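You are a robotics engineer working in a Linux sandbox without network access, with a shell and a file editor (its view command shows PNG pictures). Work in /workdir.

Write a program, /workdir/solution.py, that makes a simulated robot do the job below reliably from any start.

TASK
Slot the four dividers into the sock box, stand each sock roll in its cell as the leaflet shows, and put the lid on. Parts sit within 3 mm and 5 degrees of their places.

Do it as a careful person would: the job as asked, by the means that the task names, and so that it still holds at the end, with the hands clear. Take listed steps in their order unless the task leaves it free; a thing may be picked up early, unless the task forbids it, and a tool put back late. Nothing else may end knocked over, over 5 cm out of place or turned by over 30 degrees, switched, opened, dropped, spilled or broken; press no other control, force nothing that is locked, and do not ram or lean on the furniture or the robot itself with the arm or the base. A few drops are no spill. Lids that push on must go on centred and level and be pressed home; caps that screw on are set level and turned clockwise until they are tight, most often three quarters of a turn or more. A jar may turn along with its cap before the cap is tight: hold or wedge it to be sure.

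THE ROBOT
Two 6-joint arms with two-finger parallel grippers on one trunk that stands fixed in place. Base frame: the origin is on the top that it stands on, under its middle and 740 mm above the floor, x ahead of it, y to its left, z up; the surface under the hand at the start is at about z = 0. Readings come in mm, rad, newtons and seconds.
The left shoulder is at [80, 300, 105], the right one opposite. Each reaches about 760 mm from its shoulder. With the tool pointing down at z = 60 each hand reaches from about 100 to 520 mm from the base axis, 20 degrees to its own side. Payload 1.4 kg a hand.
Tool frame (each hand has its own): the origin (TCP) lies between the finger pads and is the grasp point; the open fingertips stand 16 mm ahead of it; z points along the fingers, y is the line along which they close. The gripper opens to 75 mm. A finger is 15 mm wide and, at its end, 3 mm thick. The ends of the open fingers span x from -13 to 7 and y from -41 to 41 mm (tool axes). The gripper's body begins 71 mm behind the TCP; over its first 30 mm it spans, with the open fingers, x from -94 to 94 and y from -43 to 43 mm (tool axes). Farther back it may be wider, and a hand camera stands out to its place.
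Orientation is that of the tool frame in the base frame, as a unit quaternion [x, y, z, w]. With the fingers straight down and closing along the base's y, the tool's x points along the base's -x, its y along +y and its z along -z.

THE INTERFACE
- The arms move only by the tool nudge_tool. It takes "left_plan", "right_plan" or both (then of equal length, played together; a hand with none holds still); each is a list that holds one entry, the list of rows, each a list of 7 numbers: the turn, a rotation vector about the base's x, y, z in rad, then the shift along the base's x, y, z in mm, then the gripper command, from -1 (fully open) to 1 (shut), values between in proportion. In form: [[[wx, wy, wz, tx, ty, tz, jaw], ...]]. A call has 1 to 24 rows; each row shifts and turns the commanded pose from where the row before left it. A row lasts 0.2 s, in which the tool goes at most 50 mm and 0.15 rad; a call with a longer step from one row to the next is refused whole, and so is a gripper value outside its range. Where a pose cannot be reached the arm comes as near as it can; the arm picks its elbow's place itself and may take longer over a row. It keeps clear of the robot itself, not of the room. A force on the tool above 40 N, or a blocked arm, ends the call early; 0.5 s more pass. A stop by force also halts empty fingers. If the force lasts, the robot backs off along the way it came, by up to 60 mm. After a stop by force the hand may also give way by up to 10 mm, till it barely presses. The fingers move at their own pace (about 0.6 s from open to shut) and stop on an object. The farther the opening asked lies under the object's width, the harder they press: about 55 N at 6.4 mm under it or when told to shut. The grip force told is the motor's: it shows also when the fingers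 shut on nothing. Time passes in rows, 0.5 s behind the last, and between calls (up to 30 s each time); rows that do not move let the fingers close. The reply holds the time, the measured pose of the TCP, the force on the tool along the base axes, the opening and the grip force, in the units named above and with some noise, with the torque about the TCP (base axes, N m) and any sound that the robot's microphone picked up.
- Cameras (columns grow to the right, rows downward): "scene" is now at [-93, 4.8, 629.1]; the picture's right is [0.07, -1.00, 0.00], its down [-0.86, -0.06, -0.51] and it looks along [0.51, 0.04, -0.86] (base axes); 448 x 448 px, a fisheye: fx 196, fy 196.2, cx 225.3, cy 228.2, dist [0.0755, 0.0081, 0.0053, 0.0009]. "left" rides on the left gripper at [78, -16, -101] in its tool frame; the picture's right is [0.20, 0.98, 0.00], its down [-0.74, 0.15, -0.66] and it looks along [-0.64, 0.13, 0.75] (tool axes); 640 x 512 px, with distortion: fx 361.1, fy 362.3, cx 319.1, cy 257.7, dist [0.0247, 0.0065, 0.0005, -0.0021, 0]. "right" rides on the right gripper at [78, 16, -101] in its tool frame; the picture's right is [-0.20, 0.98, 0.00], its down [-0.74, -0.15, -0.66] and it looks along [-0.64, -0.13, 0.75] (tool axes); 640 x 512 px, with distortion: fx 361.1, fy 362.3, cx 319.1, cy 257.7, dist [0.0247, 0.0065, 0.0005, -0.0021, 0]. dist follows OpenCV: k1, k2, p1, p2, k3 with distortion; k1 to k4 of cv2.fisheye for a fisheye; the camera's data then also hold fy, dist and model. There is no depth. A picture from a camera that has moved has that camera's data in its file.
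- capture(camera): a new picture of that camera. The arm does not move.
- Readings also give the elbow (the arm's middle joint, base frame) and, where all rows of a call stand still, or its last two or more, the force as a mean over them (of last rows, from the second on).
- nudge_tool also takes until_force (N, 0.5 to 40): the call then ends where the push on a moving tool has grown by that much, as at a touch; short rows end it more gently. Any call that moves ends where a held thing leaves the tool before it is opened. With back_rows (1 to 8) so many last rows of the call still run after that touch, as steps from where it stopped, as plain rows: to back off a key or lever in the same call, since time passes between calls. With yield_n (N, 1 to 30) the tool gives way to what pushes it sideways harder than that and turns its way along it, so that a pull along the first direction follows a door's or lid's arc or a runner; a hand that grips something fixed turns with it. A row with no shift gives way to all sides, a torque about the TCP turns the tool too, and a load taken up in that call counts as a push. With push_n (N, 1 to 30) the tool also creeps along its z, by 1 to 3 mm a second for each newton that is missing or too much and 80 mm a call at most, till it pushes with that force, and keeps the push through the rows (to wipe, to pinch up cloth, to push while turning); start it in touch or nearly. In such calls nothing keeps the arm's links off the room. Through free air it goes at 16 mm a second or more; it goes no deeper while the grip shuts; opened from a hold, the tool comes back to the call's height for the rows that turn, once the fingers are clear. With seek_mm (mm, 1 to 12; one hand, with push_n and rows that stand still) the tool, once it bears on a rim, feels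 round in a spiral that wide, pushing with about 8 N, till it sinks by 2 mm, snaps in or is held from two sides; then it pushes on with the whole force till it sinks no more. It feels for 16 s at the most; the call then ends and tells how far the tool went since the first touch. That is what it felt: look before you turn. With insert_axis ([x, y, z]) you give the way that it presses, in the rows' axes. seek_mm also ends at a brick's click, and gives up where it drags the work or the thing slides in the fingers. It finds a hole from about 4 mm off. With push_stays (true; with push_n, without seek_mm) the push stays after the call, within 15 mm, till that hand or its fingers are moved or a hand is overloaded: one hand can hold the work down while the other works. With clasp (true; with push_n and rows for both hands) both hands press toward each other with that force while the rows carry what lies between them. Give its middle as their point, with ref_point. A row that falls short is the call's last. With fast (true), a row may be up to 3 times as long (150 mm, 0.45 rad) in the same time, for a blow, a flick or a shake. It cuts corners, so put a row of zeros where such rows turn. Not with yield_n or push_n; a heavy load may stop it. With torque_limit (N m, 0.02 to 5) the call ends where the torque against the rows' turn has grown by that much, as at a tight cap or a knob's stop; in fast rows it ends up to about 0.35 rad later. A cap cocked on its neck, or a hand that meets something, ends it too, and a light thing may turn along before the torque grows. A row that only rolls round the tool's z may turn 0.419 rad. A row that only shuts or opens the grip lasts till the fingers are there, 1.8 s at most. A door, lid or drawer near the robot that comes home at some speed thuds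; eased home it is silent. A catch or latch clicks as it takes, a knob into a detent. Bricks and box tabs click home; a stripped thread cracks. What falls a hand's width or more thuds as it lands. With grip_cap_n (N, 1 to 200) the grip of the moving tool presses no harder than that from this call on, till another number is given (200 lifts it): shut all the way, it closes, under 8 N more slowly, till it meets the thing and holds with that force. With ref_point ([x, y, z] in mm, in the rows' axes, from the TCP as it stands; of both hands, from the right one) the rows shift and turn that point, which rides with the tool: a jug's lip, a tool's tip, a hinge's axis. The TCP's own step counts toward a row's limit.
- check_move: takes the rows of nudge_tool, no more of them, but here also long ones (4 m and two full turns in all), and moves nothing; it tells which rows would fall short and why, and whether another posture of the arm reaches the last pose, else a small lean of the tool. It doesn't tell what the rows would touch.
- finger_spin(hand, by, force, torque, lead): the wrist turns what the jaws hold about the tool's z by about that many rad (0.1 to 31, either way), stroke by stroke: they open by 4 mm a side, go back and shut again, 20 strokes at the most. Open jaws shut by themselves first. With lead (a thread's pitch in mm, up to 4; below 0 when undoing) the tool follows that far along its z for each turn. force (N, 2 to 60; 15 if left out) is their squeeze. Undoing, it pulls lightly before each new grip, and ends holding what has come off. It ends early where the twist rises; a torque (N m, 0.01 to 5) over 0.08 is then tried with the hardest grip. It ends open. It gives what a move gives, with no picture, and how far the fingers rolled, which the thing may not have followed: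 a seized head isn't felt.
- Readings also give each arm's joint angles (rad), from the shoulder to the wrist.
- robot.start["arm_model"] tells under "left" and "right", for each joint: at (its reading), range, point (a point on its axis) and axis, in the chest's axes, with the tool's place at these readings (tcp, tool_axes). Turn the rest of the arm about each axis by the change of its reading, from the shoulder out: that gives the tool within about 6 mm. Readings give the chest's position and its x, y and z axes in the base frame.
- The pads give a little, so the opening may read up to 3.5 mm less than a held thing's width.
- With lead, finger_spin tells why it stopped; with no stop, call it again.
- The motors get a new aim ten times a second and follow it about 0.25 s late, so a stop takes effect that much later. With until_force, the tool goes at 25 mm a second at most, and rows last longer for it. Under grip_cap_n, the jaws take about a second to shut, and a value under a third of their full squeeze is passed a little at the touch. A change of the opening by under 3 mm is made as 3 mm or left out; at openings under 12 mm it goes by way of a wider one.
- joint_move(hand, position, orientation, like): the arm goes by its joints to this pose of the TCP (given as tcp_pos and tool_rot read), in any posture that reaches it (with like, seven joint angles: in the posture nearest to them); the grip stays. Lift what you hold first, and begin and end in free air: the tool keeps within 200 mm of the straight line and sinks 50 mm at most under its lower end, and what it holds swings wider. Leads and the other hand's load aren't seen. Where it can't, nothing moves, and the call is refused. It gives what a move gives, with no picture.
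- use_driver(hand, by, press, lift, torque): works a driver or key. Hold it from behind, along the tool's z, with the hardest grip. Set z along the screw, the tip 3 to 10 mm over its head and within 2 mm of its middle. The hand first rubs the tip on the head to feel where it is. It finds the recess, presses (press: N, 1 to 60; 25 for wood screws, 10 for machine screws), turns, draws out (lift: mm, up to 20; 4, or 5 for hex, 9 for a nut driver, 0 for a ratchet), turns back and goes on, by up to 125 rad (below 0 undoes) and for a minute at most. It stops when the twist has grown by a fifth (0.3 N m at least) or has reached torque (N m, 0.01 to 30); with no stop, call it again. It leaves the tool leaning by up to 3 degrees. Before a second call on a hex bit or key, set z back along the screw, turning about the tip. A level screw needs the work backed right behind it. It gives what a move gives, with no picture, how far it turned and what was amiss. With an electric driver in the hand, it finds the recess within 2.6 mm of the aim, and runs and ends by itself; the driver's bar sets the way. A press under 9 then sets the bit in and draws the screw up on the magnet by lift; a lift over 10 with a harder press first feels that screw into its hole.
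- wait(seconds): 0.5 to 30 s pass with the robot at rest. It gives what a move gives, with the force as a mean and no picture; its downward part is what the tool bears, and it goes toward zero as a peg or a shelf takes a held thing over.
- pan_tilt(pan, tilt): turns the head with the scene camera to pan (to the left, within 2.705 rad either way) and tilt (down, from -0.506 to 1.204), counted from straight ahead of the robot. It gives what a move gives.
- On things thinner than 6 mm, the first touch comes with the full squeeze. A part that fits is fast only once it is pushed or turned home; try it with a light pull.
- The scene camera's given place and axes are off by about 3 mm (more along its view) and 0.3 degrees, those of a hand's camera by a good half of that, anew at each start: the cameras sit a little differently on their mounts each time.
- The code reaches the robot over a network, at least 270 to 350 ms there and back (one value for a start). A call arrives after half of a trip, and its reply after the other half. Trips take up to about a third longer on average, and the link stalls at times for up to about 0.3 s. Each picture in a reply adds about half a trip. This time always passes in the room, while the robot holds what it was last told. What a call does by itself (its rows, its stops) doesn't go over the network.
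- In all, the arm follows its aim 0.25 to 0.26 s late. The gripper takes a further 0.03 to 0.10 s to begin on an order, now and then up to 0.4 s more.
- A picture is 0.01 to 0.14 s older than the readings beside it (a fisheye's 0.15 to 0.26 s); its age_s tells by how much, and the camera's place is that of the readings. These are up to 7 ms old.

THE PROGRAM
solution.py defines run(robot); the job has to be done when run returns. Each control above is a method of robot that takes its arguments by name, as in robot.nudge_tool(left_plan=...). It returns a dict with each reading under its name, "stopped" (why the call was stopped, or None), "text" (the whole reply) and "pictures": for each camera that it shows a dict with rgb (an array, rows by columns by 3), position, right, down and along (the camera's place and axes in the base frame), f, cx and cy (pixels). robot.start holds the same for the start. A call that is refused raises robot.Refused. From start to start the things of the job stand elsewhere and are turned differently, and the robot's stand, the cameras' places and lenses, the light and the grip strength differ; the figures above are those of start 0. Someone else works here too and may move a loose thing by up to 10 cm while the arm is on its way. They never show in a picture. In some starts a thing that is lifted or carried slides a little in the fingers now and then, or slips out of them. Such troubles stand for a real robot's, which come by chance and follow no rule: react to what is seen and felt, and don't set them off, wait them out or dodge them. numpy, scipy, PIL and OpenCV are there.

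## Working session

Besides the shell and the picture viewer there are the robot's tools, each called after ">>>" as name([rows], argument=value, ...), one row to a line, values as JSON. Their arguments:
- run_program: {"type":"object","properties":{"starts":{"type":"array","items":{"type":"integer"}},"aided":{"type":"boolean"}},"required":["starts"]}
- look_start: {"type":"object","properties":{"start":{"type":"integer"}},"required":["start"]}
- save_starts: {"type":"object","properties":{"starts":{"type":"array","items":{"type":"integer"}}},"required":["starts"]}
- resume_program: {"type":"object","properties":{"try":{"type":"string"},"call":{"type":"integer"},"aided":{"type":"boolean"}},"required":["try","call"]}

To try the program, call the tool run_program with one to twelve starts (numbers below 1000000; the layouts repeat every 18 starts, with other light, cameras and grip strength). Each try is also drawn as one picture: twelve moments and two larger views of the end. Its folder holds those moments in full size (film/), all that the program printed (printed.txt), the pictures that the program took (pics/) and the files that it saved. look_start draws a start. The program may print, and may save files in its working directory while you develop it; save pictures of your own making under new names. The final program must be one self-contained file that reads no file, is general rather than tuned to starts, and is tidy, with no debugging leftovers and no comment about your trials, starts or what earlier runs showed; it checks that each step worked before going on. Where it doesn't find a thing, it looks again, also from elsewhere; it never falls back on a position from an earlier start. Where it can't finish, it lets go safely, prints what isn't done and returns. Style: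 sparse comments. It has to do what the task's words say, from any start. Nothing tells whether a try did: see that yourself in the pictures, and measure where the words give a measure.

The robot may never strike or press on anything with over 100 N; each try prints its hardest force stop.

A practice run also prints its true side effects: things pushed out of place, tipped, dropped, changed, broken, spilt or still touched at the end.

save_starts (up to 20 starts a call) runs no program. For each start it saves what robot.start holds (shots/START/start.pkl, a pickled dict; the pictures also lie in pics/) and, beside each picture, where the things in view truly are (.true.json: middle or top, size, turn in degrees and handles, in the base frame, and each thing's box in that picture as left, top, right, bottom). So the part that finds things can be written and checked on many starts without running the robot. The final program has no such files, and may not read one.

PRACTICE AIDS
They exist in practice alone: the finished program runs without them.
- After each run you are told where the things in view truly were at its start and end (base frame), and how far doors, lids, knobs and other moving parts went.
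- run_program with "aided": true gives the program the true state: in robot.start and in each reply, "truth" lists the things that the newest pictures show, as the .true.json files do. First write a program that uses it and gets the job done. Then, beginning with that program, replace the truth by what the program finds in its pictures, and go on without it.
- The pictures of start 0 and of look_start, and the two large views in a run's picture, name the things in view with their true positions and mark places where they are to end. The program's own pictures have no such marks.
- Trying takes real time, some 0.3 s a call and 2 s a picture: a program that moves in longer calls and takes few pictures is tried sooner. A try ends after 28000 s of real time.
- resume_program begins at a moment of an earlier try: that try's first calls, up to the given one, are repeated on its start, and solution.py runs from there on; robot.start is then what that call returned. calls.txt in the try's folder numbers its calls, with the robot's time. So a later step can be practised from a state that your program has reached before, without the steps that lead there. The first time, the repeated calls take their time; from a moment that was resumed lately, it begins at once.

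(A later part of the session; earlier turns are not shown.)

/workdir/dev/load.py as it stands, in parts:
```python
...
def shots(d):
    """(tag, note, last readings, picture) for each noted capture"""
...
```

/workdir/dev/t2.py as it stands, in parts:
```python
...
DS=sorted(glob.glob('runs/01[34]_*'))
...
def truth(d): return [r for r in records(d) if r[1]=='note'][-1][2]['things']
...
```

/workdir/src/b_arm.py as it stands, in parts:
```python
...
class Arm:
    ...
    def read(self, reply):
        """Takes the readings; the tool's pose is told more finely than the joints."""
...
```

```bash
cd /workdir && cat src/b_arm.py
```

```text
# ---------------------------------------------------------------- arms

LINK = 45.0


class Solid:
    """A block about the frame T, widened by a radius."""

    def __init__(self, T, half, radius=0.0):
        self.back, self.half, self.radius = inv(T), np.array(half, float), radius

    def gap(self, P):
        d = np.abs(apply(self.back, P)) - self.half
        a, b, c = np.moveaxis(d, -1, 0)
        flat = np.hypot(np.maximum(a, 0), np.maximum(b, 0)) + np.minimum(np.maximum(a, b), 0) - self.radius
        return np.hypot(np.maximum(flat, 0), np.maximum(c, 0)) + np.minimum(np.maximum(flat, c), 0)


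def post(p, radius, height):
    return Solid(frame([p[0], p[1], 0]), [0, 0, height], radius)


def link_points(P):
    """Points along the links, from the wrist to the shoulder."""
    return np.stack([P[:, 5], P[:, 4]] + [P[:, j] + s * (P[:, j - 1] - P[:, j]) for j in (3, 2) for s in np.arange(5) / 5] + [P[:, 1]], 1)


def hand_hulls(width):
    """Convex parts of the hand that its camera sees, in the tool frame."""
    tip = [[9, 0, 17], [9, 3, 17], [-5, 0, 17], [-5, 3, 17]]
    knee = [[9, 0, -13], [9, 8, -13], [-26, 0, -10], [-26, 8, -13]]
    root = [[10, 28, -52], [10, 28, -72], [10, 0, -72], [-62, 0, -62], [-62, 28, -62]]
    parts = [(np.array(P) + [0, width / 2, 0]) * [1, s, 1] for s in (1, -1) for P in (tip + knee, knee + root)]
    return parts + [grid([-60, 10], np.array([-38, 28]) + width / 2, [-63, -75]), grid([-90, 8], [-46, 46], [-70, -85])]


def hand_balls(width, side):
    """Rows of x, y, z and radius that fill the hand, in the tool frame."""
    finger = np.array([[6.5, 1.5, 14.5, 1.5], [-2.5, 1.5, 14.5, 1.5], [5.5, 2.5, 2, 2.5], [-11, 2.5, 2, 2.5], [4, 3.8, -12, 3.8],
                       [-9, 3.8, -12, 3.8], [-22, 3.8, -12, 3.8], [1, 7, -26, 7], [-15, 7, -26, 7], [-30, 7, -28, 7],
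                       [-2, 12, -45, 12], [-22, 12, -45, 12], [-42, 12, -48, 12], [-4, 14, -62, 14], [-48, 14, -62, 14]])
    finger[:, 1] += width / 2
    body = np.c_[grid([-78, -52, -26, 0], [-30, 0, 30], [-86]), np.full(12, 17)]
    return np.r_[finger, finger * [1, -1, 1, 1], body, [[78, -16 * side, -101, 22], [45, -10 * side, -112, 16]]]


class Arm:
    # How far off may be: the joints' zeros, the tool's frame, the arm's foot, and each joint by its play.
    ERRORS = np.r_[np.array([0.5, 0.5, 0.5, 1, 1, 2, 2, 2, 2]) * DEG, 3, 3, 3, 6, 6, np.full(6, 0.003)]

    def __init__(self, robot, name, chest):
        self.robot, self.name, self.side = robot, name, 1 if name == 'left' else -1
        self.kin = Kinematics(robot.start['arm_model'][name], chest)
        self.read(robot.start)
        self.aim, self.opening, self.load = self.q.copy(), 75.0, np.zeros((0, 4))
        self.lag = np.outer([-1, 1], [2, 3, 3, 5, 6, 12]) / 1000
        self.mount = inv(self.told) @ View(robot.start['pictures'][name]).T
        self.bias, self.doubt, self.seen_at = np.zeros(20), np.diag(self.ERRORS ** 2), self.q
        self.raised = self.kin.solve([tool_at(self.kin.base + [r, 0, z], 0, lean * DEG) for r, z, lean in
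                                      ((270, 195, 15), (350, 215, 28), (200, 190, 10), (300, 260, 40), (430, 230, 40))])

    def read(self, reply):
        """Takes the readings; the tool's pose is told more finely than the joints."""
        name = self.name
        q = np.array(reply[name + '_joint angles'])[Kinematics.JOINTS]
        self.told = frame(reply[name + '_tcp_pos'], Rot.from_quat(reply[name + '_tool_rot']).as_matrix())
        weight = np.array([1000, 1000, 1000, 8, 8, 8])
        J = self.kin.jacobian(q) * weight[:, None]
        self.q = q + np.linalg.solve(J.T @ J + 800 ** 2 * np.eye(6), J.T @ (weight * untwist(inv(self.kin.pose(q)) @ self.told)))
        self.reply, self.width, self.force = reply, reply[name + '_width'], np.array(reply[name + '_wrist_force'])

    def chain(self, q):
        """True tool frames and joint points, as far as the camera has shown them."""
        T, P, _ = self.kin.chain(q + self.bias[:6] + self.bias[14:])
        foot = np.r_[self.bias[12:14], 0]
        return frame(foot) @ T @ twist(self.bias[6:12]), P + foot

    def pose(self, q=None):
        return self.chain(self.q if q is None else q)[0][0]

    def solve(self, goals):
        goals = frame(-np.r_[self.bias[12:14], 0]) @ np.asarray(goals) @ inv(twist(self.bias[6:12]))
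        return self.kin.solve(goals) - self.bias[:6] - self.bias[14:]

    def effect(self):
        """Twist of the camera for each error."""
        J = self.kin.jacobian(self.q)
        return adjoint(inv(self.mount)) @ np.c_[J, np.eye(6), np.r_[np.zeros((3, 2)), self.pose()[:2, :3].T], J]

    def camera(self):
        """The camera's frame and its covariance; the joints' play is known only near where it was last seen."""
        keep = np.r_[np.ones(14), np.full(6, np.exp(-np.linalg.norm(self.q - self.seen_at) / 0.5 - 0.05))]
        self.bias, self.seen_at = self.bias * keep, self.q
        self.doubt = self.doubt * np.outer(keep, keep) + np.diag((1 - keep ** 2) * self.ERRORS ** 2)
        return self.pose() @ self.mount, self.effect() @ self.doubt @ self.effect().T

    def learn(self, error, C):
        """Takes in by what twist the camera was seen to be off."""
        H = self.effect()
        gain = self.doubt @ H.T @ np.linalg.inv(H @ self.doubt @ H.T + C)
        self.bias = self.bias + gain @ error
        self.doubt = self.doubt - gain @ H @ self.doubt

    def clearance(self, q, solids, width=None, load=None):
        """Least gap between the arm with its load and itself, the solids or the table, for rows of joint angles."""
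        T, P = self.chain(np.nan_to_num(q))
        balls = np.r_[hand_balls(self.opening if width is None else width, self.side), self.load if load is None else load]
        hand = np.einsum('nij,kj->nki', T[:, :3, :3], balls[:, :3]) + T[:, None, :3, 3]
        links = link_points(P)
        points, radii = np.concatenate([hand, links], 1), np.r_[balls[:, 3], np.full(links.shape[1], LINK)]
        own = np.linalg.norm(hand[:, :, None] - links[:, None, -5:], axis=3).min(2) - LINK
        gap = np.minimum((points[..., 2] - radii).min(1), (np.minimum(own, post(self.kin.base, 55, 130).gap(hand)) - balls[:, 3]).min(1))
        for solid in solids:
            gap = np.minimum(gap, (solid.gap(points) - radii).min(1))
        return gap

    def send(self, aims, rest=0, **options):
        """Plays rows of aimed joint angles, then rests."""
        T = self.kin.chain([self.aim, *aims])[0]
        jaw = float(1 - self.opening / 37.5)
        rows = [[*map(float, rotvec(b[:3, :3] @ a[:3, :3].T)), *map(float, (b - a)[:3, 3]), jaw] for a, b in zip(T, T[1:])]
        rows += [[0.0] * 6 + [jaw]] * rest
        for i in range(0, len(rows), 24):
            self.read(self.robot.nudge_tool(**{self.name + '_plan': [rows[i:i + 24]]}, **options))
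            if self.reply['stopped'] or 'out of reach' in self.reply['text']:
                self.aim = self.q - self.lag.mean(0)
                raise Trouble(f"{self.name} arm stopped: {self.reply['stopped'] or 'out of reach'}")
        if len(aims):
            self.aim = np.array(aims[-1])

    def steps(self, a, b, pace):
        """Joint angles from a to b, so close that the tool goes about pace mm from one to the next."""
        T = self.kin.chain(np.linspace(a, b, 9))[0]
        way = np.linalg.norm(np.diff(T[:, :3, 3], axis=0), axis=1).max()
        turn = np.linalg.norm(rotvec(T[1:, :3, :3] @ T[:-1, :3, :3].transpose(0, 2, 1)), axis=1).max()
        return np.linspace(a, b, 1 + max(1, int(np.ceil(8 * max(way, 310 * turn) / pace))))[1:]

    def follow(self, path, pace=40.0, rest=2, learn=0.0):
        """Follows joint angles, aiming past each by what friction holds the joint back."""
        aims, at, aim, way = [], self.q, self.aim, np.zeros(6)
        for q in path:
            go = np.abs(q - at) > 0.0007
            way = np.where(go, np.sign(q - at), way)
            new = np.where(go, q - np.where(way > 0, *self.lag), aim)
            aims += list(self.steps(aim, new, pace))
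            at, aim = np.where(go, q, at), new
        self.send(aims, rest)
        miss = np.clip(self.q - self.aim - np.where(way > 0, *self.lag), -0.006, 0.006) * (way != 0)
        self.lag += learn * miss * np.array([np.where(way > 0, 1, 0.5), np.where(way > 0, 0.5, 1)])

    def glide(self, goal, pace=15.0, rest=2):
        """Goes straight to a pose."""
        T = self.pose()
        d = untwist(inv(T) @ goal)
        n = int(max(np.linalg.norm(d[3:]), 310 * np.linalg.norm(d[:3])) / pace * 1.1) + 1
        path = self.solve([T @ twist(d * (k + 1) / n) for k in range(n)])
        if self.kin.margin(path).min() < -0.01:
            raise Trouble(f'{self.name} arm cannot reach')
        self.follow(path, min(2 * pace + 6, 42), rest)

    def settle(self, goal, point=(0, 0, 0), near=0.7, turn=0.006, tries=5):
        """Creeps to a pose; the big joints make up, at the point, for steps that are too fine for the wrist."""
        for _ in range(tries):
            e = untwist(inv(self.pose()) @ goal)
            off = e[3:] + np.cross(e[:3], point)
            if np.linalg.norm(off) < near and np.linalg.norm(e[:3]) < turn:
                break
            J = self.kin.jacobian(self.q)
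            dq = np.linalg.solve(J, e)
            dq[3:] *= np.abs(dq[3:]) > 0.6 * turn
            J = J[3:] + np.cross(J[:3].T, point).T
            dq[:3] = np.linalg.solve(J[:, :3], off - J[:, 3:] @ dq[3:])
            self.follow([self.q + np.clip(dq, -0.1, 0.1)], 8, 1, learn=0.5)

    def travel(self, goal, solids, room=15.0):
        """Goes to joint angles, by way of raised poses where the straight way is blocked."""
        start, known = self.q, {}
        ends = self.clearance([start, goal], solids) - 2

        def free(a, b):
            if (key := (a.tobytes(), b.tobytes())) not in known:
                q = self.steps(a, b, 10)
                k = np.arange(1, len(q) + 1)
                need = np.minimum.reduce([np.full(len(q), room), ends[0] + 2 * k + 99 * (a is not start),
                                          ends[1] + 2 * k[::-1] + 99 * (b is not goal)])
                known[key] = (self.clearance(q, solids) >= need).all()
            return known[key]

        def vias(raised, *ends):
            return [np.r_[a[0], raised[1:5], b[5]] for a, b in ends]

        middle, ways = (start + goal) / 2, [[]]
        for q in self.raised:
            ways += [vias(q, (a, a)) for a in (middle, start, goal)]
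            ways += [vias(q, (start, start), (goal, goal)), vias(q, (start, start), (start, goal), (goal, goal)),
                     vias(q, (start, start), (goal, start), (goal, goal)), vias(q, (start, start), (start, 0 * q), (goal, 0 * q), (goal, goal))]
            ways += [vias(q, (start, start)) + vias(p, (goal, goal)) for p in self.raised]
        for way in sorted(([start, *w, goal] for w in ways), key=lambda w: np.linalg.norm(np.diff(w, axis=0), axis=1).sum()):
            if all(free(a, b) for a, b in zip(way, way[1:])):
                return self.follow(way[1:])
        raise Trouble(f'no free way for the {self.name} arm')

    def grip(self, opening):
        self.opening = opening
        self.send([], 3)

    def look(self, picture, table):
        view = View(picture, table)
        view.T, view.C = self.camera()
        for P in hand_hulls(self.width):
            view.hide(apply(inv(self.mount), P), 6)
        return view

    def fix(self, view, model, T):
        """Corrects the arm's pose and the view's by a thing that stands at T."""
        A = adjoint(inv(view.T) @ T)
        back = np.linalg.inv(A)
        fit = Fit(view, model, T, back @ view.C @ back.T + spread(0.15, 0.7), 50 if view.C[2, 2] > DEG ** 2 / 4 else 25)
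        if fit.hits >= 25 and fit.share > 0.4 and fit.strain < 45:
            C = np.linalg.inv(fit.H + np.linalg.inv(spread(30, 300)))
            self.learn(-A @ C @ fit.pull, A @ (C + spread(0.05, 0.2)) @ A.T)
            view.T, view.C = self.pose() @ self.mount, self.effect() @ self.doubt @ self.effect().T
            fit.good = True
        return fit
```

```bash
cd /workdir && cat src/c_view.py src/d_find.py
```

```text
# ---------------------------------------------------------------- pictures

class View:
    """A picture with its lens; T is the camera's frame."""

    def __init__(self, picture, table=100.0):
        self.rgb = cv2.GaussianBlur(np.asarray(picture['rgb'], np.float32), (0, 0), 0.6) + 4
        self.size = np.array(self.rgb.shape[1::-1])
        self.f, self.c = np.array([picture['f'], picture.get('fy', picture['f'])]), np.array([picture['cx'], picture['cy']])
        self.k = np.r_[picture.get('dist', []), np.zeros(5)]
        self.fisheye = picture.get('model') == 'fisheye'
        self.T = frame(picture['position'], Rot.from_matrix(np.array([picture[a] for a in ('right', 'down', 'along')]).T).as_matrix())
        self.free = np.ones(self.rgb.shape[:2], np.uint8)
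        self.balance(table)

    def balance(self, table):
        """Measures colours against the table's: tone holds the logs of brightness, red to green and blue to green."""
        r, g, b = np.moveaxis(self.rgb / np.float32(table), -1, 0)
        self.light = (r + g + 0.5 * b) / 2.5
        self.channels = np.stack([r - b, self.light], -1)
        self.tone = np.log(np.stack([np.cbrt(r * g * b), r / g, b / g], -1))
        warm = self.tone[..., 1] - self.tone[..., 2]
        self.wood = np.clip((warm - 0.25) / 0.25, 0, 1) * (self.tone[..., 1] < 0.75 * warm) * (self.tone[..., 1] > 0.1)

    def pixels(self, P):
        """Pixels of points in the camera's frame."""
        x, y, z = np.moveaxis(P, -1, 0)
        k = self.k
        if self.fisheye:
            r = np.hypot(x, y) + 1e-9
            t = np.minimum(np.arctan2(r, z), 1.5)
            s = t * np.polyval([*k[3::-1], 1], t * t) / r
            return np.stack([x * s, y * s], -1) * self.f + self.c
        z = np.maximum(z, 0.3 * np.hypot(x, y) + 1e-6)
        x, y = x / z, y / z
        r2 = x * x + y * y
        s = np.polyval([k[4], k[1], k[0], 1], np.minimum(r2, 2))
        return np.stack([x * s + 2 * k[2] * x * y + k[3] * (r2 + 2 * x * x), y * s + 2 * k[3] * x * y + k[2] * (r2 + 2 * y * y)], -1) * self.f + self.c

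    def project(self, P):
        return self.pixels(apply(inv(self.T), P))

    def at(self, image, uv):
        flat = uv.reshape(-1, uv.shape[-2], 2).astype(np.float32)
        return cv2.remap(image, flat, None, cv2.INTER_LINEAR).reshape(uv.shape[:-1] + image.shape[2:])

    def sample(self, image, P):
        """An image's values at points of the room, and whether these are in sight."""
        uv = self.project(P)
        return self.at(image, uv), self.at(self.free, uv) > 0

    def hide(self, P, pad=3):
        """Marks the outline of points in the camera's frame as covered."""
        hull = cv2.convexHull(np.clip(self.pixels(P), -9999, 9999).round().astype(np.int32))
        cv2.fillConvexPoly(self.free, hull, 0)
        cv2.polylines(self.free, [hull], True, 0, 2 * pad + 1)


WARM, LIGHT, ANY = range(3)


def edge(a, b, side, channel, step=5.0, weight=1.0):
    """Rows of point, tangent, the side on which the channel is higher, that channel and a weight."""
    a, b = np.asarray(a, float), np.asarray(b, float)
    n = max(1, round(np.linalg.norm(b - a) / step))
    return np.c_[a + np.outer((np.arange(n) + 0.5) / n, b - a), np.tile([*unit(b - a), *side, channel, weight], (n, 1))]


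def sides(half):
    """Outward normal, tangent, distance and half length of a rectangle's sides."""
    return [(s * u, t, a, b) for u, t, (a, b) in ((X, Y, half), (Y, X, half[::-1])) for s in (1, -1)]


def profiles(view, E, T, reach):
    """Contrast across each edge point in sight, and how its pixel moves across the edge with a twist of T."""
    P = apply(T, E[:, :3])
    uv = view.pixels(P)
    keep = (P[:, 2] > 20) & (uv > 3).all(1) & (uv < view.size - 4).all(1)
    E, P, uv = E[keep], P[keep], uv[keep]
    if not len(E):
        return E, uv, np.zeros((0, 2 * reach + 1)), np.zeros(0, bool), np.zeros((0, 6))
    t = unit(view.pixels(P + E[:, 3:6] @ T[:3, :3].T) - uv)
    n = t @ [[0, 1], [-1, 0]]
    n *= np.where(((view.pixels(P + E[:, 6:9] @ T[:3, :3].T) - uv) * n).sum(1) < 0, -1, 1)[:, None]
    across = uv[:, None] + np.arange(-reach - 1, reach + 2)[:, None] * n[:, None]
    value = sum(view.at(view.channels, across + s * t[:, None]) for s in (-2, 0, 2)) / 3
    g = (value[:, 2:] - value[:, :-2]) / (uniform_filter1d(value[..., 1], 9, axis=1)[:, 1:-1, None] + 0.1)
    g = np.choose(E[:, 9:10].astype(int), [g[..., 0], g[..., 1], np.linalg.norm(g, axis=2)])
    free = view.at(view.free, across[:, 1:-1]) > 0
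    J = np.stack([((view.pixels(apply(T @ twist(d), E[:, :3])) - uv) * n).sum(1) / d.sum() for d in np.diag([1e-4] * 3 + [0.02] * 3)], 1)
    return E, uv, g * free, free.all(1), J


class Fit:
    """Fits a model's edges, from the frame T with the covariance C; model(eye) lists the edges seen from eye."""

    def __init__(self, view, model, T, C, search=50):
        self.T, self.C, self.hits, self.share, self.strain, self.good = T, C, 0, 0.0, 0.0, False
        start, prior, d = inv(view.T) @ T, np.linalg.inv(C), np.zeros(6)

        def look(reach):
            T = start @ twist(d)
            return profiles(view, model(inv(T)[:3, 3]), T, reach)

        if search:
            E, _, g, _, J = look(search)
            if len(E) < 8:
                return
            rng, S, strength = np.random.default_rng(0), 1.5 * C, np.tanh(np.maximum(g, 0) / 0.1).astype(np.float32)
            for blur in np.geomspace(max(search / 8, 1.5), 1, 8):
                soft = cv2.GaussianBlur(strength, (0, 1), blur) * np.sqrt(blur) * E[:, 10:11]
                D = rng.multivariate_normal(d, S, 1200, method='cholesky')
                k = np.clip((D @ J.T).round().astype(int) + search, 0, 2 * search)
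                best = D[np.argsort(0.5 * ((D @ prior) * D).sum(1) - soft[np.arange(len(E)), k].sum(1))[:60]]
                d, S = best[:20].mean(0), 1.3 * np.cov(best.T) + 1e-4 * C
        for reach in (2, 2, 2) if view.fisheye else (6, 4, 3, 3, 2):
            E, uv, g, free, J = look(reach + 1)
            if free.sum() < 8:
                return
            k = 1 + np.argmax(g[:, 1:-1] * np.exp(-0.25 * np.linspace(-1, 1, 2 * reach + 1) ** 2), 1)
            a, b, c = (g[np.arange(len(g)), k + i] for i in (-1, 0, 1))
            good = free & (b > 0.025) & (b >= np.maximum(a, c))
            off = k - reach - 1 + np.clip(0.5 * (a - c) / np.minimum(a - 2 * b + c, -1e-6), -0.5, 0.5)
            step = np.zeros(6)
            for _ in range(6):
                w = good * E[:, 10] * np.minimum(b / 0.1, 1) ** 2 / (1 + ((off - J @ step) / (0.3 * reach)) ** 2) ** 2 / 0.8 ** 2
                H = J.T @ (J * w[:, None])
                step = np.linalg.solve(H + prior, J.T @ (w * off) - prior @ d)
            d = untwist(twist(d) @ twist(step))
        self.edges, self.uv, self.free, self.hit = E, uv, free, good & (np.abs(off - J @ step) < 1)
        self.T, self.C, self.d, self.H = T @ twist(d), np.linalg.inv(H + prior), d, H
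        self.pull = (H + prior) @ d
        self.hits, self.share, self.strain = self.hit.sum(), self.hit.sum() / free.sum(), d @ prior @ d


# ---------------------------------------------------------------- finding things

# Tones of the socks, as View.tone measures them.
SOCKS = {'black': (-0.8, 0.02, 0.02), 'grey': (-0.02, 0.01, 0.0), 'white': (0.45, 0.03, -0.04),
         'blue': (-0.31, -0.28, 0.43), 'green': (-0.41, -0.4, -0.34), 'teal': (-0.27, -0.62, 0.01),
         'red': (-0.41, 0.79, -0.04), 'yellow': (0.0, 0.17, -0.87), 'pink': (0.22, 0.38, 0.11)}
MAP_X, MAP_Y = np.arange(-240, 960, 4.0), np.arange(-640, 1000, 4.0)
MAP = grid(MAP_X, MAP_Y).reshape(len(MAP_X), len(MAP_Y), 2)


def level(P, z):
    return np.concatenate([P[..., :2], np.full(P.shape[:-1] + (1,), z)], -1)


def outline(half, z, step=12.0):
    return np.concatenate([edge(u * a - t * b + z * Z, u * a + t * b + z * Z, u, 0, step)[:, :3] for u, t, a, b in sides(half)])


def ring(radius, z, n=16):
    a = np.arange(n) * 2 * np.pi / n
    return np.c_[radius * np.cos(a), radius * np.sin(a), np.full(n, z)]


def match(view, image, inside, outside, yaws=(0.0,)):
    """For each yaw, a map of the table: the image's mean at a shape's inside points less that at its outside points."""
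    points = np.r_[inside, outside]
    weights = np.r_[np.full(len(inside), 1 / len(inside)), np.full(len(outside), -1 / len(outside))]
    half = int(np.linalg.norm(points[:, :2], axis=1).max() / 4) + 1
    score = np.zeros((len(yaws), *MAP.shape[:2]), np.float32)
    for z in np.unique(points[:, 2]):
        value, free = view.sample(image, level(MAP, z))
        plane, on = np.float32((value - 0.5) * free), points[:, 2] == z
        for k, yaw in enumerate(yaws):
            kernel = np.zeros((2 * half + 1,) * 2, np.float32)
            np.add.at(kernel, tuple(((points[on] @ rot(Z * yaw).T)[:, :2] / 4).round().astype(int).T + half), weights[on])
            score[k] += cv2.filter2D(plane, -1, kernel, borderType=cv2.BORDER_CONSTANT)
    return score


def best_match(score, yaws):
    k, i, j = np.unravel_index(score.argmax(), score.shape)
    return upright([*MAP[i, j], 0], yaws[k]), score.max()


def flat(turn, shift, rise=0.5):
    """Covariance for a thing that stands on the table."""
    return np.diag(np.array([0.1 * DEG, 0.1 * DEG, turn * DEG, shift, shift, rise]) ** 2)


def levelled(T, z=0.0):
    return upright([T[0, 3], T[1, 3], z], yaw_of(T))


def box_outline(eye):
    return np.concatenate([edge(u * a - t * (b - 5) + Z * z, u * a + t * (b - 5) + Z * z, -u, WARM, 8)
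                           for u, t, a, b in sides(BOX) for z in [RIM if eye @ u < a else 0]])


def find_box(view):
    yaws = np.arange(-90, 90, 4) * DEG
    T, score = best_match(match(view, view.wood, np.r_[outline(BOX - 7, 0), outline(BOX - 7, RIM), outline(BOX / 2, RIM)],
                                np.r_[outline(BOX + 45, 0), outline(BOX + 25, RIM)], yaws), yaws)
    fit = Fit(view, box_outline, T, flat(3, 8), 8)
    if score > 0.4 and fit.share > 0.5:
        T = levelled(fit.T)
        return T if T[:3, 0] @ T[:3, 3] > 0 else T @ upright([0, 0, 0], np.pi)


def lid_edges(eye):
    """The lid's frame has its origin under the plug."""
    E = []
    for u, t, a, b in sides(BOX):
        z = Z * (LID_TOP if eye @ u < a else LID_PLUG)
        E.append(edge(u * a - t * (b - 4) + z, u * a + t * (b - 4) + z, -u, WARM))
        a, b = a - LID_BAR, b - LID_BAR - 4
        E.append(edge(u * a - t * b + Z * LID_TOP, u * a + t * b + Z * LID_TOP, u, WARM))
    return np.concatenate(E)


def find_lid(view):
    yaws = np.arange(-90, 90, 3) * DEG
    T, score = best_match(match(view, view.wood, outline(BOX - LID_BAR / 2, LID_TOP),
                                np.r_[outline(BOX - 35, LID_TOP), outline(BOX + 14, LID_TOP)], yaws), yaws)
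    fit = Fit(view, lid_edges, T, flat(2, 5), 4)
    if score > 0.35 and fit.share > 0.4:
        return levelled(fit.T)


def sheet_edges(eye):
    """The leaflet's frame has its origin at the middle of its lower edge, z up the sheet and y to its left."""
    w, h = SHEET[0] / 2, SHEET[1]
    return np.r_[edge(-Y * w, Y * w, Z, LIGHT), edge(Z * h - Y * w, Z * h + Y * w, -Z, LIGHT),
                 edge(Y * w, Y * w + Z * h, -Y, LIGHT), edge(-Y * w, Z * h - Y * w, Y, LIGHT)]


def find_sheet(view, box):
    lean = frame(R=rot(Y * SHEET_LEAN))
    inside = apply(lean, np.r_[grid([0], np.arange(-200, 201, 20), [9]), grid([0], [-203, 203], [40, 80, 120])])
    outside = np.r_[grid([-12], np.arange(-200, 201, 20), [0]), apply(lean, grid([0], [-222, 222], [9, 40, 80, 120]))]
    yaws = yaw_of(box) + np.arange(-40, 41, 2) * DEG
    score = match(view, np.clip((view.light - 1.1) / 0.4, 0, 1) * (view.wood < 0.5), inside, outside, yaws)
    T, score = best_match(score * (apply(inv(box), level(MAP, 0))[..., 0] > BOX[0]), yaws)
    C = adjoint(inv(lean)) @ flat(1.5, 5) @ adjoint(inv(lean)).T + np.diag([0, 2 * DEG, 0, 0, 0, 0]) ** 2
    fit = Fit(view, sheet_edges, T @ lean, C, 6)
    if score > 0.4:
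        return fit.T


def box_edges(eye):
    E = []
    for u, t, a, b in sides(BOX):
        E.append(edge(u * a - t * (b - 3) + Z * RIM, u * a + t * (b - 3) + Z * RIM, -u, WARM if eye @ u < a else LIGHT))
        E.append(edge(u * (a - WALL) - t * (b - 10) + Z * RIM, u * (a - WALL) + t * (b - 10) + Z * RIM, u, LIGHT))
    return np.concatenate(E)
```

```bash
cd /workdir && for f in dev/env.py dev/load.py dev/rec.py dev/t2.py dev/replay.py dev/x2.py dev/t3.py; do echo "### $f"; cat $f; done
```

```text
### dev/env.py
import sys,glob,pickle,json,time
sys.path.insert(0,'/workdir/dev')
for _f in sorted(glob.glob('/workdir/src/[a-y]_*.py')): exec(compile(open(_f).read(),_f,'exec'))
from load import *
from mont import mont
from zoom import zoom
np.set_printoptions(precision=2,suppress=True,linewidth=190)
### dev/load.py
import pickle,glob,cv2,numpy as np
def records(d):
    out=[]
    with open(d+'/rec.pkl','rb') as f:
        while True:
            try: out.append(pickle.load(f))
            except (EOFError,pickle.UnpicklingError): break
    files={c:sorted(glob.glob(d+'/pics/*_%s.png'%c),key=lambda f:int(f.split('/')[-1].split('_')[0])) for c in ('scene','left','right')}
    for n,name,kw,r in out:
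        for c,p in r.get('pictures',{}).items():
            p['file']=files[c].pop(0) if files[c] else None
    return out
def pic(p):
    return dict(p,rgb=np.ascontiguousarray(cv2.imread(p['file'])[...,::-1]))
def shots(d):
    """(tag, note, last readings, picture) for each noted capture"""
    R=records(d); last=R[0][3]; out=[]; p=None; truth=None
    for n,name,kw,r in R:
        if 'left_tcp_pos' in r: last=r
        if name=='capture': p=r['pictures'][kw['camera']]; truth=r.get('truth')
        if name=='note' and 'cam' in kw: out.append((kw['what'],dict(kw,seen=truth),last,p))
    return out
### dev/rec.py
import pickle as _pickle, os as _os, time as _time


class Recorder:
    def __init__(self, robot):
        self._robot, self._n = robot, 0
        self.start = robot.start
        self._f = open('rec.pkl', 'wb')
        self._put('start', {}, robot.start)

    def _put(self, name, kw, r):
        r = dict(r)
        r['pictures'] = {c: {k: v for k, v in p.items() if k != 'rgb'} for c, p in (r.get('pictures') or {}).items()}
        _pickle.dump((self._n, name, kw, r), self._f)
        self._f.flush()

    def note(self, what, **kw):
        _pickle.dump((self._n, 'note', dict(what=what, **kw), {}), self._f)
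        self._f.flush()

    def __getattr__(self, name):
        f = getattr(self._robot, name)
        if not callable(f) or isinstance(f, type):
            return f

        def call(**kw):
            self._n += 1
            r = f(**kw)
            self._put(name, kw, r)
            return r
        return call
### dev/t2.py
exec(open('/workdir/dev/env.py').read())
DS=sorted(glob.glob('runs/01[34]_*'))
def scene(d,k=1):
    tag,note,last,p=shots(d)[k]
    v=View(pic(p))
    t,ok=v.sample(v.rgb,grid(np.arange(60,260,8),np.arange(-200,150,8),[0])); v.balance(np.median(t,0)); v.last=last
    return v
def truth(d): return [r for r in records(d) if r[1]=='note'][-1][2]['things']
def tp(things,n):
    t=[t for t in things if t['name']==n][0]; return upright([*t['centre'][:2],0],t['yaw']*DEG+np.pi/2)
def dif(A,B): return 'none' if A is None else '%s %5.1f'%((A-B)[:3,3].round(1),wrap(yaw_of(A)-yaw_of(B),np.pi)/DEG)
if __name__=='__main__':
  for d in DS:
    th=truth(d); v=scene(d,int(sys.argv[1])); t0=time.time()
    B=find_box(v); Ld=find_lid(v); S=find_sheet(v,B)
    print(d[-2:],'box',dif(B,tp(th,'sock box')),'lid',dif(Ld,tp(th,'sock box lid')),'sheet',dif(S,tp(th,'leaflet')@frame([-94,0,0])),'%.1f'%(np.arctan2(-S[2,0],S[2,2])/DEG),'t %.1f'%(time.time()-t0))
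### dev/replay.py
exec(open('/workdir/dev/t2.py').read().split("if __name__")[0])
class Fake: pass
def arms(d):
    r=Fake(); r.start=dict(records(d)[0][3]); r.start['pictures']={c:pic(p) for c,p in r.start['pictures'].items()}
    return {h:Arm(r,h,np.array([0,0,105.])) for h in ('left','right')}
def table_colour(v,th):
    P=grid(np.arange(-50,750,6),np.arange(-350,900,6),[0])
    c,ok=v.sample(v.rgb,P); c=c[ok]
    g=c[(np.abs(np.log(c[:,0]/c[:,2]))<0.35)&(np.abs(np.log(c[:,0]/c[:,1]))<0.2)]
    return g
def draw(v,F=None,gamma=0.8):
    im=(255*(np.clip(v.rgb[...,::-1],0,255)/255)**gamma).astype(np.uint8).copy(); im[v.free==0]=im[v.free==0]//2+np.uint8([40,0,0])
    for f in (F if isinstance(F,list) else [F]):
      if f is not None and hasattr(f,'uv'):
        for u,hh,vv in zip(f.uv,f.hit,f.free):
            if vv: cv2.circle(im,tuple(int(x) for x in u.round()),1,(0,255,0) if hh else (0,0,255),-1)
    return im
### dev/x2.py

def aimed(arm, P, yaw, lean, dist, angle):
    T = tool_at([0, 0, 0], yaw, lean)
    return shifted(T, P - apply(T, np.array([78, -16 * arm.side, -101]) + dist * np.array([-np.sin(angle), 0.1 * arm.side, np.cos(angle)])))

def run(robot):
    np.set_printoptions(precision=1, suppress=True, linewidth=200)
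    robot = Recorder(robot)
    L, R = (Arm(robot, n, np.array([0, 0, 105.])) for n in ('left', 'right'))
    mast = Solid(frame([-60, 0, 300], rot(-Y * 0.2)), [0, 0, 330], 45)
    seen = {}
    def snap(c, tag, **kw):
        r = robot.capture(camera=c); robot.note(tag, cam=c, **kw)
        for t in r['truth']:
            if not any(np.linalg.norm(np.array(t['centre']) - u['centre']) < 5 and u['name'] == t['name'] for u in seen.values()):
                seen[len(seen)] = t
    def park(arm, t=1, az=115):
        q = arm.raised[t].copy(); q[0] = -az * DEG
        arm.travel(q, solids())
    def place(t): return upright([*t['centre'][:2], 0], t['yaw'] * DEG)
    def solids(skip=None):
        S = [mast]
        for t in seen.values():
            T, n = place(t), t['name']
            if t is skip: continue
            if 'roll' in n: S.append(post(t['centre'], 24, 64))
            elif 'divider' in n: S.append(Solid(T, [129, 2, 56]))
            elif 'lid' in n: S += [Solid(T, [137, 116, 12]), post(t['centre'], 14, 35)]
            elif 'box' in n: S.append(Solid(T, [137, 116, 80]))
            elif 'leaflet' in n: S.append(Solid(T @ upright([0, 0, 0], 90 * DEG) @ frame([-96, 0, 0], rot(Y * 27 * DEG)) @ frame([50, 0, 148]), [50, 210, 150])); S.append(Solid(T @ frame([0, 85 + 500, 0]), [3000, 500, 3000]))
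        return S
    for t in robot.start['truth']: seen[len(seen)] = t
    for t in (2, 4):
        park(L, t, 125); park(R, t, 125)
        robot.pan_tilt(pan=0.3, tilt=1.0); snap('scene', 'park%d' % t)
    def get(n): return [t for t in seen.values() if t['name'] == n or (n in ('roll', 'divider') and n in t['name'])]
    print(sorted(t['name'] for t in seen.values()))
    def visit(arm, cands, tag, room=12, **kw):
        cost = np.array([c for c, T in cands]); q = arm.solve([T for c, T in cands])
        ok = arm.kin.margin(q) > 0.06
        ok[ok] = arm.clearance(q[ok], solids()) > room if ok.any() else []
        if not ok.any(): print('no pose', tag, kw); return False
        k = np.argmin(np.where(ok, cost, 1e9))
        try: arm.travel(q[k], solids())
        except Trouble as e: print(tag, e); return False
        snap(arm.name, tag, **kw); return True
    def az(arm, P): return np.arctan2(*(np.array(P) - arm.kin.base)[1::-1])
    B = place(get('sock box')[0]) @ upright([0, 0, 0], 90 * DEG)
    def view(arm, P, yaw, dist, angle, tag, **kw):
        return visit(arm, [(abs(dy) + abs(l - 10) * 0.5 + abs(k - 1) * 100, aimed(arm, P, yaw + dy * DEG, l * DEG, dist * k, angle * DEG)) for dy in range(-60, 61, 10) for l in range(0, 46, 5) for k in (0.8, 0.9, 1, 1.1, 1.25)], tag, **kw)
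    P = apply(B, [0, 0, 80])
    for dy in (50, -5, -60): view(L, P, az(L, P) + dy * DEG, 280, 26, 'box')
    S = place(get('leaflet')[0]) @ upright([0, 0, 0], 90 * DEG) @ frame([-96, 0, 0], rot(Y * 27 * DEG))
    P = apply(S, [0, -150, 70]); view(L, P, yaw_of(S), 300, 20, 'leaflet')
    D = get('divider'); ax = B[:3, 1]; yaw = yaw_of(B) + 90 * DEG
    P = np.mean([t['centre'] for t in D], 0) * [1, 1, 0] + [0, 0, 50]
    view(L, P - 40 * ax, yaw, 270, 25, 'dividers')
    L.opening = 75
    for t in D:
        y = yaw + wrap(t['yaw'] * DEG - yaw, np.pi); u = rot(Z * y) @ X
        half = 129 if 'long' in t['name'] else 108
        G = np.array(t['centre']) - u * (half - 60) + Z * (12 + 55)
        visit(L, [(l, tool_at(G, y, l * DEG)) for l in range(0, 41, 5)], 'divider', truth=t)
    L.opening = 60
    t = get('sock box lid')[0]; P = np.array(t['centre']) * [1, 1, 0]
    view(L, P + 10 * Z, az(L, P), 330, 25, 'lidfar', truth=t)
    visit(L, [(l + abs(dy) * 0.2, tool_at(P + 80 * Z - rot(Z * (az(L, P) + dy * DEG)) @ X * 45, az(L, P) + dy * DEG, l * DEG)) for l in range(0, 46, 5) for dy in (-20, 0, 20)], 'lid', truth=t)
    left = []
    for arm in (L, R):
        arm.opening = 75
        for t in sorted(get('roll'), key=lambda t: -t['centre'][1]):
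            P = np.array(t['centre']) * [1, 1, 0]
            if any(t is u for u in left) or np.linalg.norm(P - arm.kin.base) > (500 if arm is L else 620): continue
            if visit(arm, [(l + abs(dy) * 0.1, tool_at(P + 125 * Z - rot(Z * (az(arm, P) + dy * DEG)) @ X * 25, az(arm, P) + dy * DEG, l * DEG)) for l in range(0, 46, 5) for dy in range(-90, 91, 30)], 'roll', truth=t):
                left.append(t)
        if arm is L:
            park(L, 2)
            P = apply(B, [0, -60, 80]); view(R, P, az(R, P), 320, 26, 'box')
    print('rolls', len(left))
    robot.note('all', things=list(seen.values()))
### dev/t3.py
exec(open('/workdir/dev/replay.py').read())
out=[]
for d in DS:
    th=truth(d); A=arms(d); B=tp(th,'sock box'); S=shots(d)
    tab={}
    for h in A:
        g=[]
        for tag,note,last,p in S:
            if note['cam']==h and tag in('roll',):
                A[h].read(last); g.append(table_colour(A[h].look(pic(p),100.),th))
        tab[h]=np.median(np.concatenate(g),0) if g else np.ones(3)*100
    print(d[-2:],tab['left'],end=' ')
    for tag,note,last,p in S:
        h=note['cam']
        if h=='scene': continue
        a=A[h]; a.read(last)
        if tag=='box':
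            v=a.look(pic(p),tab[h]); F=a.fix(v,box_edges,B)
            print('| %d %.2f %.1f'%(F.hits,F.share,F.strain),end=' ')
            out.append((d,h,tag,a.q.copy(),v.T@inv(F.T)@F.T,F,B))
        if tag in('lidfar','lid'):
            v=a.look(pic(p),tab[h]); T=tp(th,'sock box lid')
            Ad=adjoint(inv(T)@v.T)
            F=Fit(v,lid_edges,T,flat(1,5)+Ad@v.C@Ad.T,30)
            print('| lid %d %.2f'%(F.hits,F.share),(F.T-T)[:3,3].round(1),(rotvec(F.T[:3,:3]@T[:3,:3].T)/DEG).round(1),end=' ')
    print()
    pickle.dump(tab,open(d+'/tab.pkl','wb'))
```

```bash
cd /workdir && ls runs/013_start18 runs/013_start18/pics && cat dev/mont.py dev/zoom.py && python3 - <<'E'
exec(open('/workdir/dev/t2.py').read().split("if __name__")[0])
for t in truth(DS[0]): print({k:v for k,v in t.items() if k not in('box',)})
print([ (s[0],s[1]['cam']) for s in shots(DS[0])])
E
python3 dev/mont.py /tmp/m.png 4 0.75 $(ls runs/013_start18/pics/*left.png | sed -n 2,13p)
```

```text
runs/013_start18:
calls.txt
film
film.png
pics
printed.txt
rec.pkl
solution.py
tab.pkl

runs/013_start18/pics:
000_left.json
000_left.png
000_right.json
000_right.png
000_scene.json
000_scene.png
005_scene.json
005_scene.png
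010_scene.json
010_scene.png
014_left.json
014_left.png
017_left.json
017_left.png
019_left.json
019_left.png
022_left.json
022_left.png
024_left.json
024_left.png
027_left.json
027_left.png
029_left.json
029_left.png
032_left.json
032_left.png
034_left.json
034_left.png
037_left.json
037_left.png
039_left.json
039_left.png
042_left.json
042_left.png
044_left.json
044_left.png
047_left.json
047_left.png
049_left.json
049_left.png
051_left.json
051_left.png
054_left.json
054_left.png
061_right.json
061_right.png
064_right.json
064_right.png
066_right.json
066_right.png
068_right.json
068_right.png
import cv2,glob,numpy as np,sys
def mont(files,out,cols=2,scale=1.0):
    ims=[cv2.imread(x) if isinstance(x,str) else x for x in files]
    H=max(i.shape[0] for i in ims); W=max(i.shape[1] for i in ims)
    o=[]
    for f,i in zip(files,ims):
        c=np.zeros((H,W,3),np.uint8); c[:i.shape[0],:i.shape[1]]=i
        c=cv2.resize(c,None,fx=scale,fy=scale,interpolation=cv2.INTER_AREA if scale<1 else cv2.INTER_CUBIC)
        if isinstance(f,str): cv2.putText(c,f.split('/')[-1][:-4],(3,c.shape[0]-5),0,0.45,(0,255,255),1)
        o.append(c)
    while len(o)%cols: o.append(np.zeros_like(o[0]))
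    cv2.imwrite(out,np.vstack([np.hstack(o[i:i+cols]) for i in range(0,len(o),cols)]))
if __name__=='__main__':
    mont(sys.argv[4:],sys.argv[1],int(sys.argv[2]),float(sys.argv[3]))
import cv2,numpy as np,sys
def zoom(im,x0,y0,x1,y1,s,gamma=1.0,grid=20):
    if isinstance(im,str): im=cv2.imread(im)
    c=cv2.resize(im[y0:y1,x0:x1],None,fx=s,fy=s,interpolation=cv2.INTER_CUBIC)
    c=(255*(c/255.)**gamma).astype(np.uint8)
    if grid:
      for x in range((x0//grid+1)*grid,x1,grid):
        X=int((x-x0+.5)*s); cv2.line(c,(X,0),(X,8),(0,255,255)); cv2.putText(c,str(x),(X-12,20),0,0.35,(0,255,255))
        for y in range((y0//grid+1)*grid,y1,grid):
            cv2.circle(c,(X,int((y-y0+.5)*s)),1,(0,255,255),-1)
      for y in range((y0//grid+1)*grid,y1,grid):
        Y=int((y-y0+.5)*s); cv2.putText(c,str(y),(0,Y+4),0,0.35,(0,255,255))
    return c
if __name__=='__main__':
    a=sys.argv; cv2.imwrite(a[1],zoom(a[2],*map(int,a[3:7]),float(a[7]),float(a[8]) if len(a)>8 else 1))
{'name': 'long divider', 'centre': [343.0, 561.0, 24.0], 'size': [258.0, 4.0, 48.0], 'yaw': -97.0, 'tilt': 0, 'foot_top_z': [0.0, 48.0]}
{'name': 'short divider', 'centre': [194.0, 590.0, 32.0], 'size': [216.0, 4.0, 48.0], 'yaw': -90.0, 'tilt': 0, 'foot_top_z': [8.0, 56.0]}
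{'name': 'long divider', 'centre': [308.0, 587.0, 32.0], 'size': [258.0, 4.0, 48.0], 'yaw': -90.0, 'tilt': 0, 'foot_top_z': [8.0, 56.0]}
{'name': 'short divider', 'centre': [228.0, 590.0, 32.0], 'size': [216.0, 4.0, 48.0], 'yaw': -90.0, 'tilt': 0, 'foot_top_z': [8.0, 56.0]}
{'name': 'black sock roll', 'centre': [381.0, -106.0, 32.0], 'size': [48.0, 48.0, 64.0], 'yaw': 164.0, 'tilt': 0, 'foot_top_z': [0.0, 64.0]}
{'name': 'grey sock roll', 'centre': [108.0, -95.0, 32.0], 'size': [48.0, 48.0, 64.0], 'yaw': -12.0, 'tilt': 0, 'foot_top_z': [0.0, 64.0]}
{'name': 'white sock roll', 'centre': [511.0, 271.0, 32.0], 'size': [48.0, 48.0, 64.0], 'yaw': 48.0, 'tilt': 0, 'foot_top_z': [0.0, 64.0]}
{'name': 'blue sock roll', 'centre': [340.0, 82.0, 32.0], 'size': [48.0, 48.0, 64.0], 'yaw': 107.0, 'tilt': 0, 'foot_top_z': [0.0, 64.0]}
{'name': 'green sock roll', 'centre': [481.0, 101.0, 32.0], 'size': [48.0, 48.0, 64.0], 'yaw': -173.0, 'tilt': 0, 'foot_top_z': [0.0, 64.0]}
{'name': 'teal sock roll', 'centre': [128.0, 141.0, 32.0], 'size': [48.0, 48.0, 64.0], 'yaw': 153.0, 'tilt': 0, 'foot_top_z': [0.0, 64.0]}
{'name': 'red sock roll', 'centre': [331.0, -13.0, 32.0], 'size': [48.0, 48.0, 64.0], 'yaw': 38.0, 'tilt': 0, 'foot_top_z': [0.0, 64.0]}
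{'name': 'yellow sock roll', 'centre': [529.0, -90.0, 32.0], 'size': [48.0, 48.0, 64.0], 'yaw': 135.0, 'tilt': 0, 'foot_top_z': [0.0, 64.0]}
{'name': 'pink sock roll', 'centre': [442.0, -182.0, 32.0], 'size': [48.0, 48.0, 64.0], 'yaw': -91.0, 'tilt': 0, 'foot_top_z': [0.0, 64.0]}
{'name': 'sock box lid', 'centre': [552.0, 682.0, 18.0], 'size': [274.0, 232.0, 35.0], 'yaw': -12.0, 'tilt': 0, 'foot_top_z': [0.0, 35.0]}
{'name': 'sock box', 'centre': [325.0, 280.0, 40.0], 'size': [274.0, 232.0, 80.0], 'yaw': -90.0, 'tilt': 0, 'foot_top_z': [0.0, 80.0]}
{'name': 'leaflet', 'centre': [670.0, 206.0, 133.0], 'size': [420.0, 193.0, 265.0], 'yaw': -92.0, 'tilt': 0, 'foot_top_z': [0.0, 265.0]}
[('park2', 'scene'), ('park4', 'scene'), ('box', 'left'), ('box', 'left'), ('box', 'left'), ('leaflet', 'left'), ('dividers', 'left'), ('divider', 'left'), ('divider', 'left'), ('divider', 'left'), ('divider', 'left'), ('lidfar', 'left'), ('lid', 'left'), ('roll', 'left'), ('roll', 'left'), ('roll', 'left'), ('roll', 'left'), ('roll', 'left'), ('roll', 'left'), ('box', 'right'), ('roll', 'right'), ('roll', 'right'), ('roll', 'right')]
```

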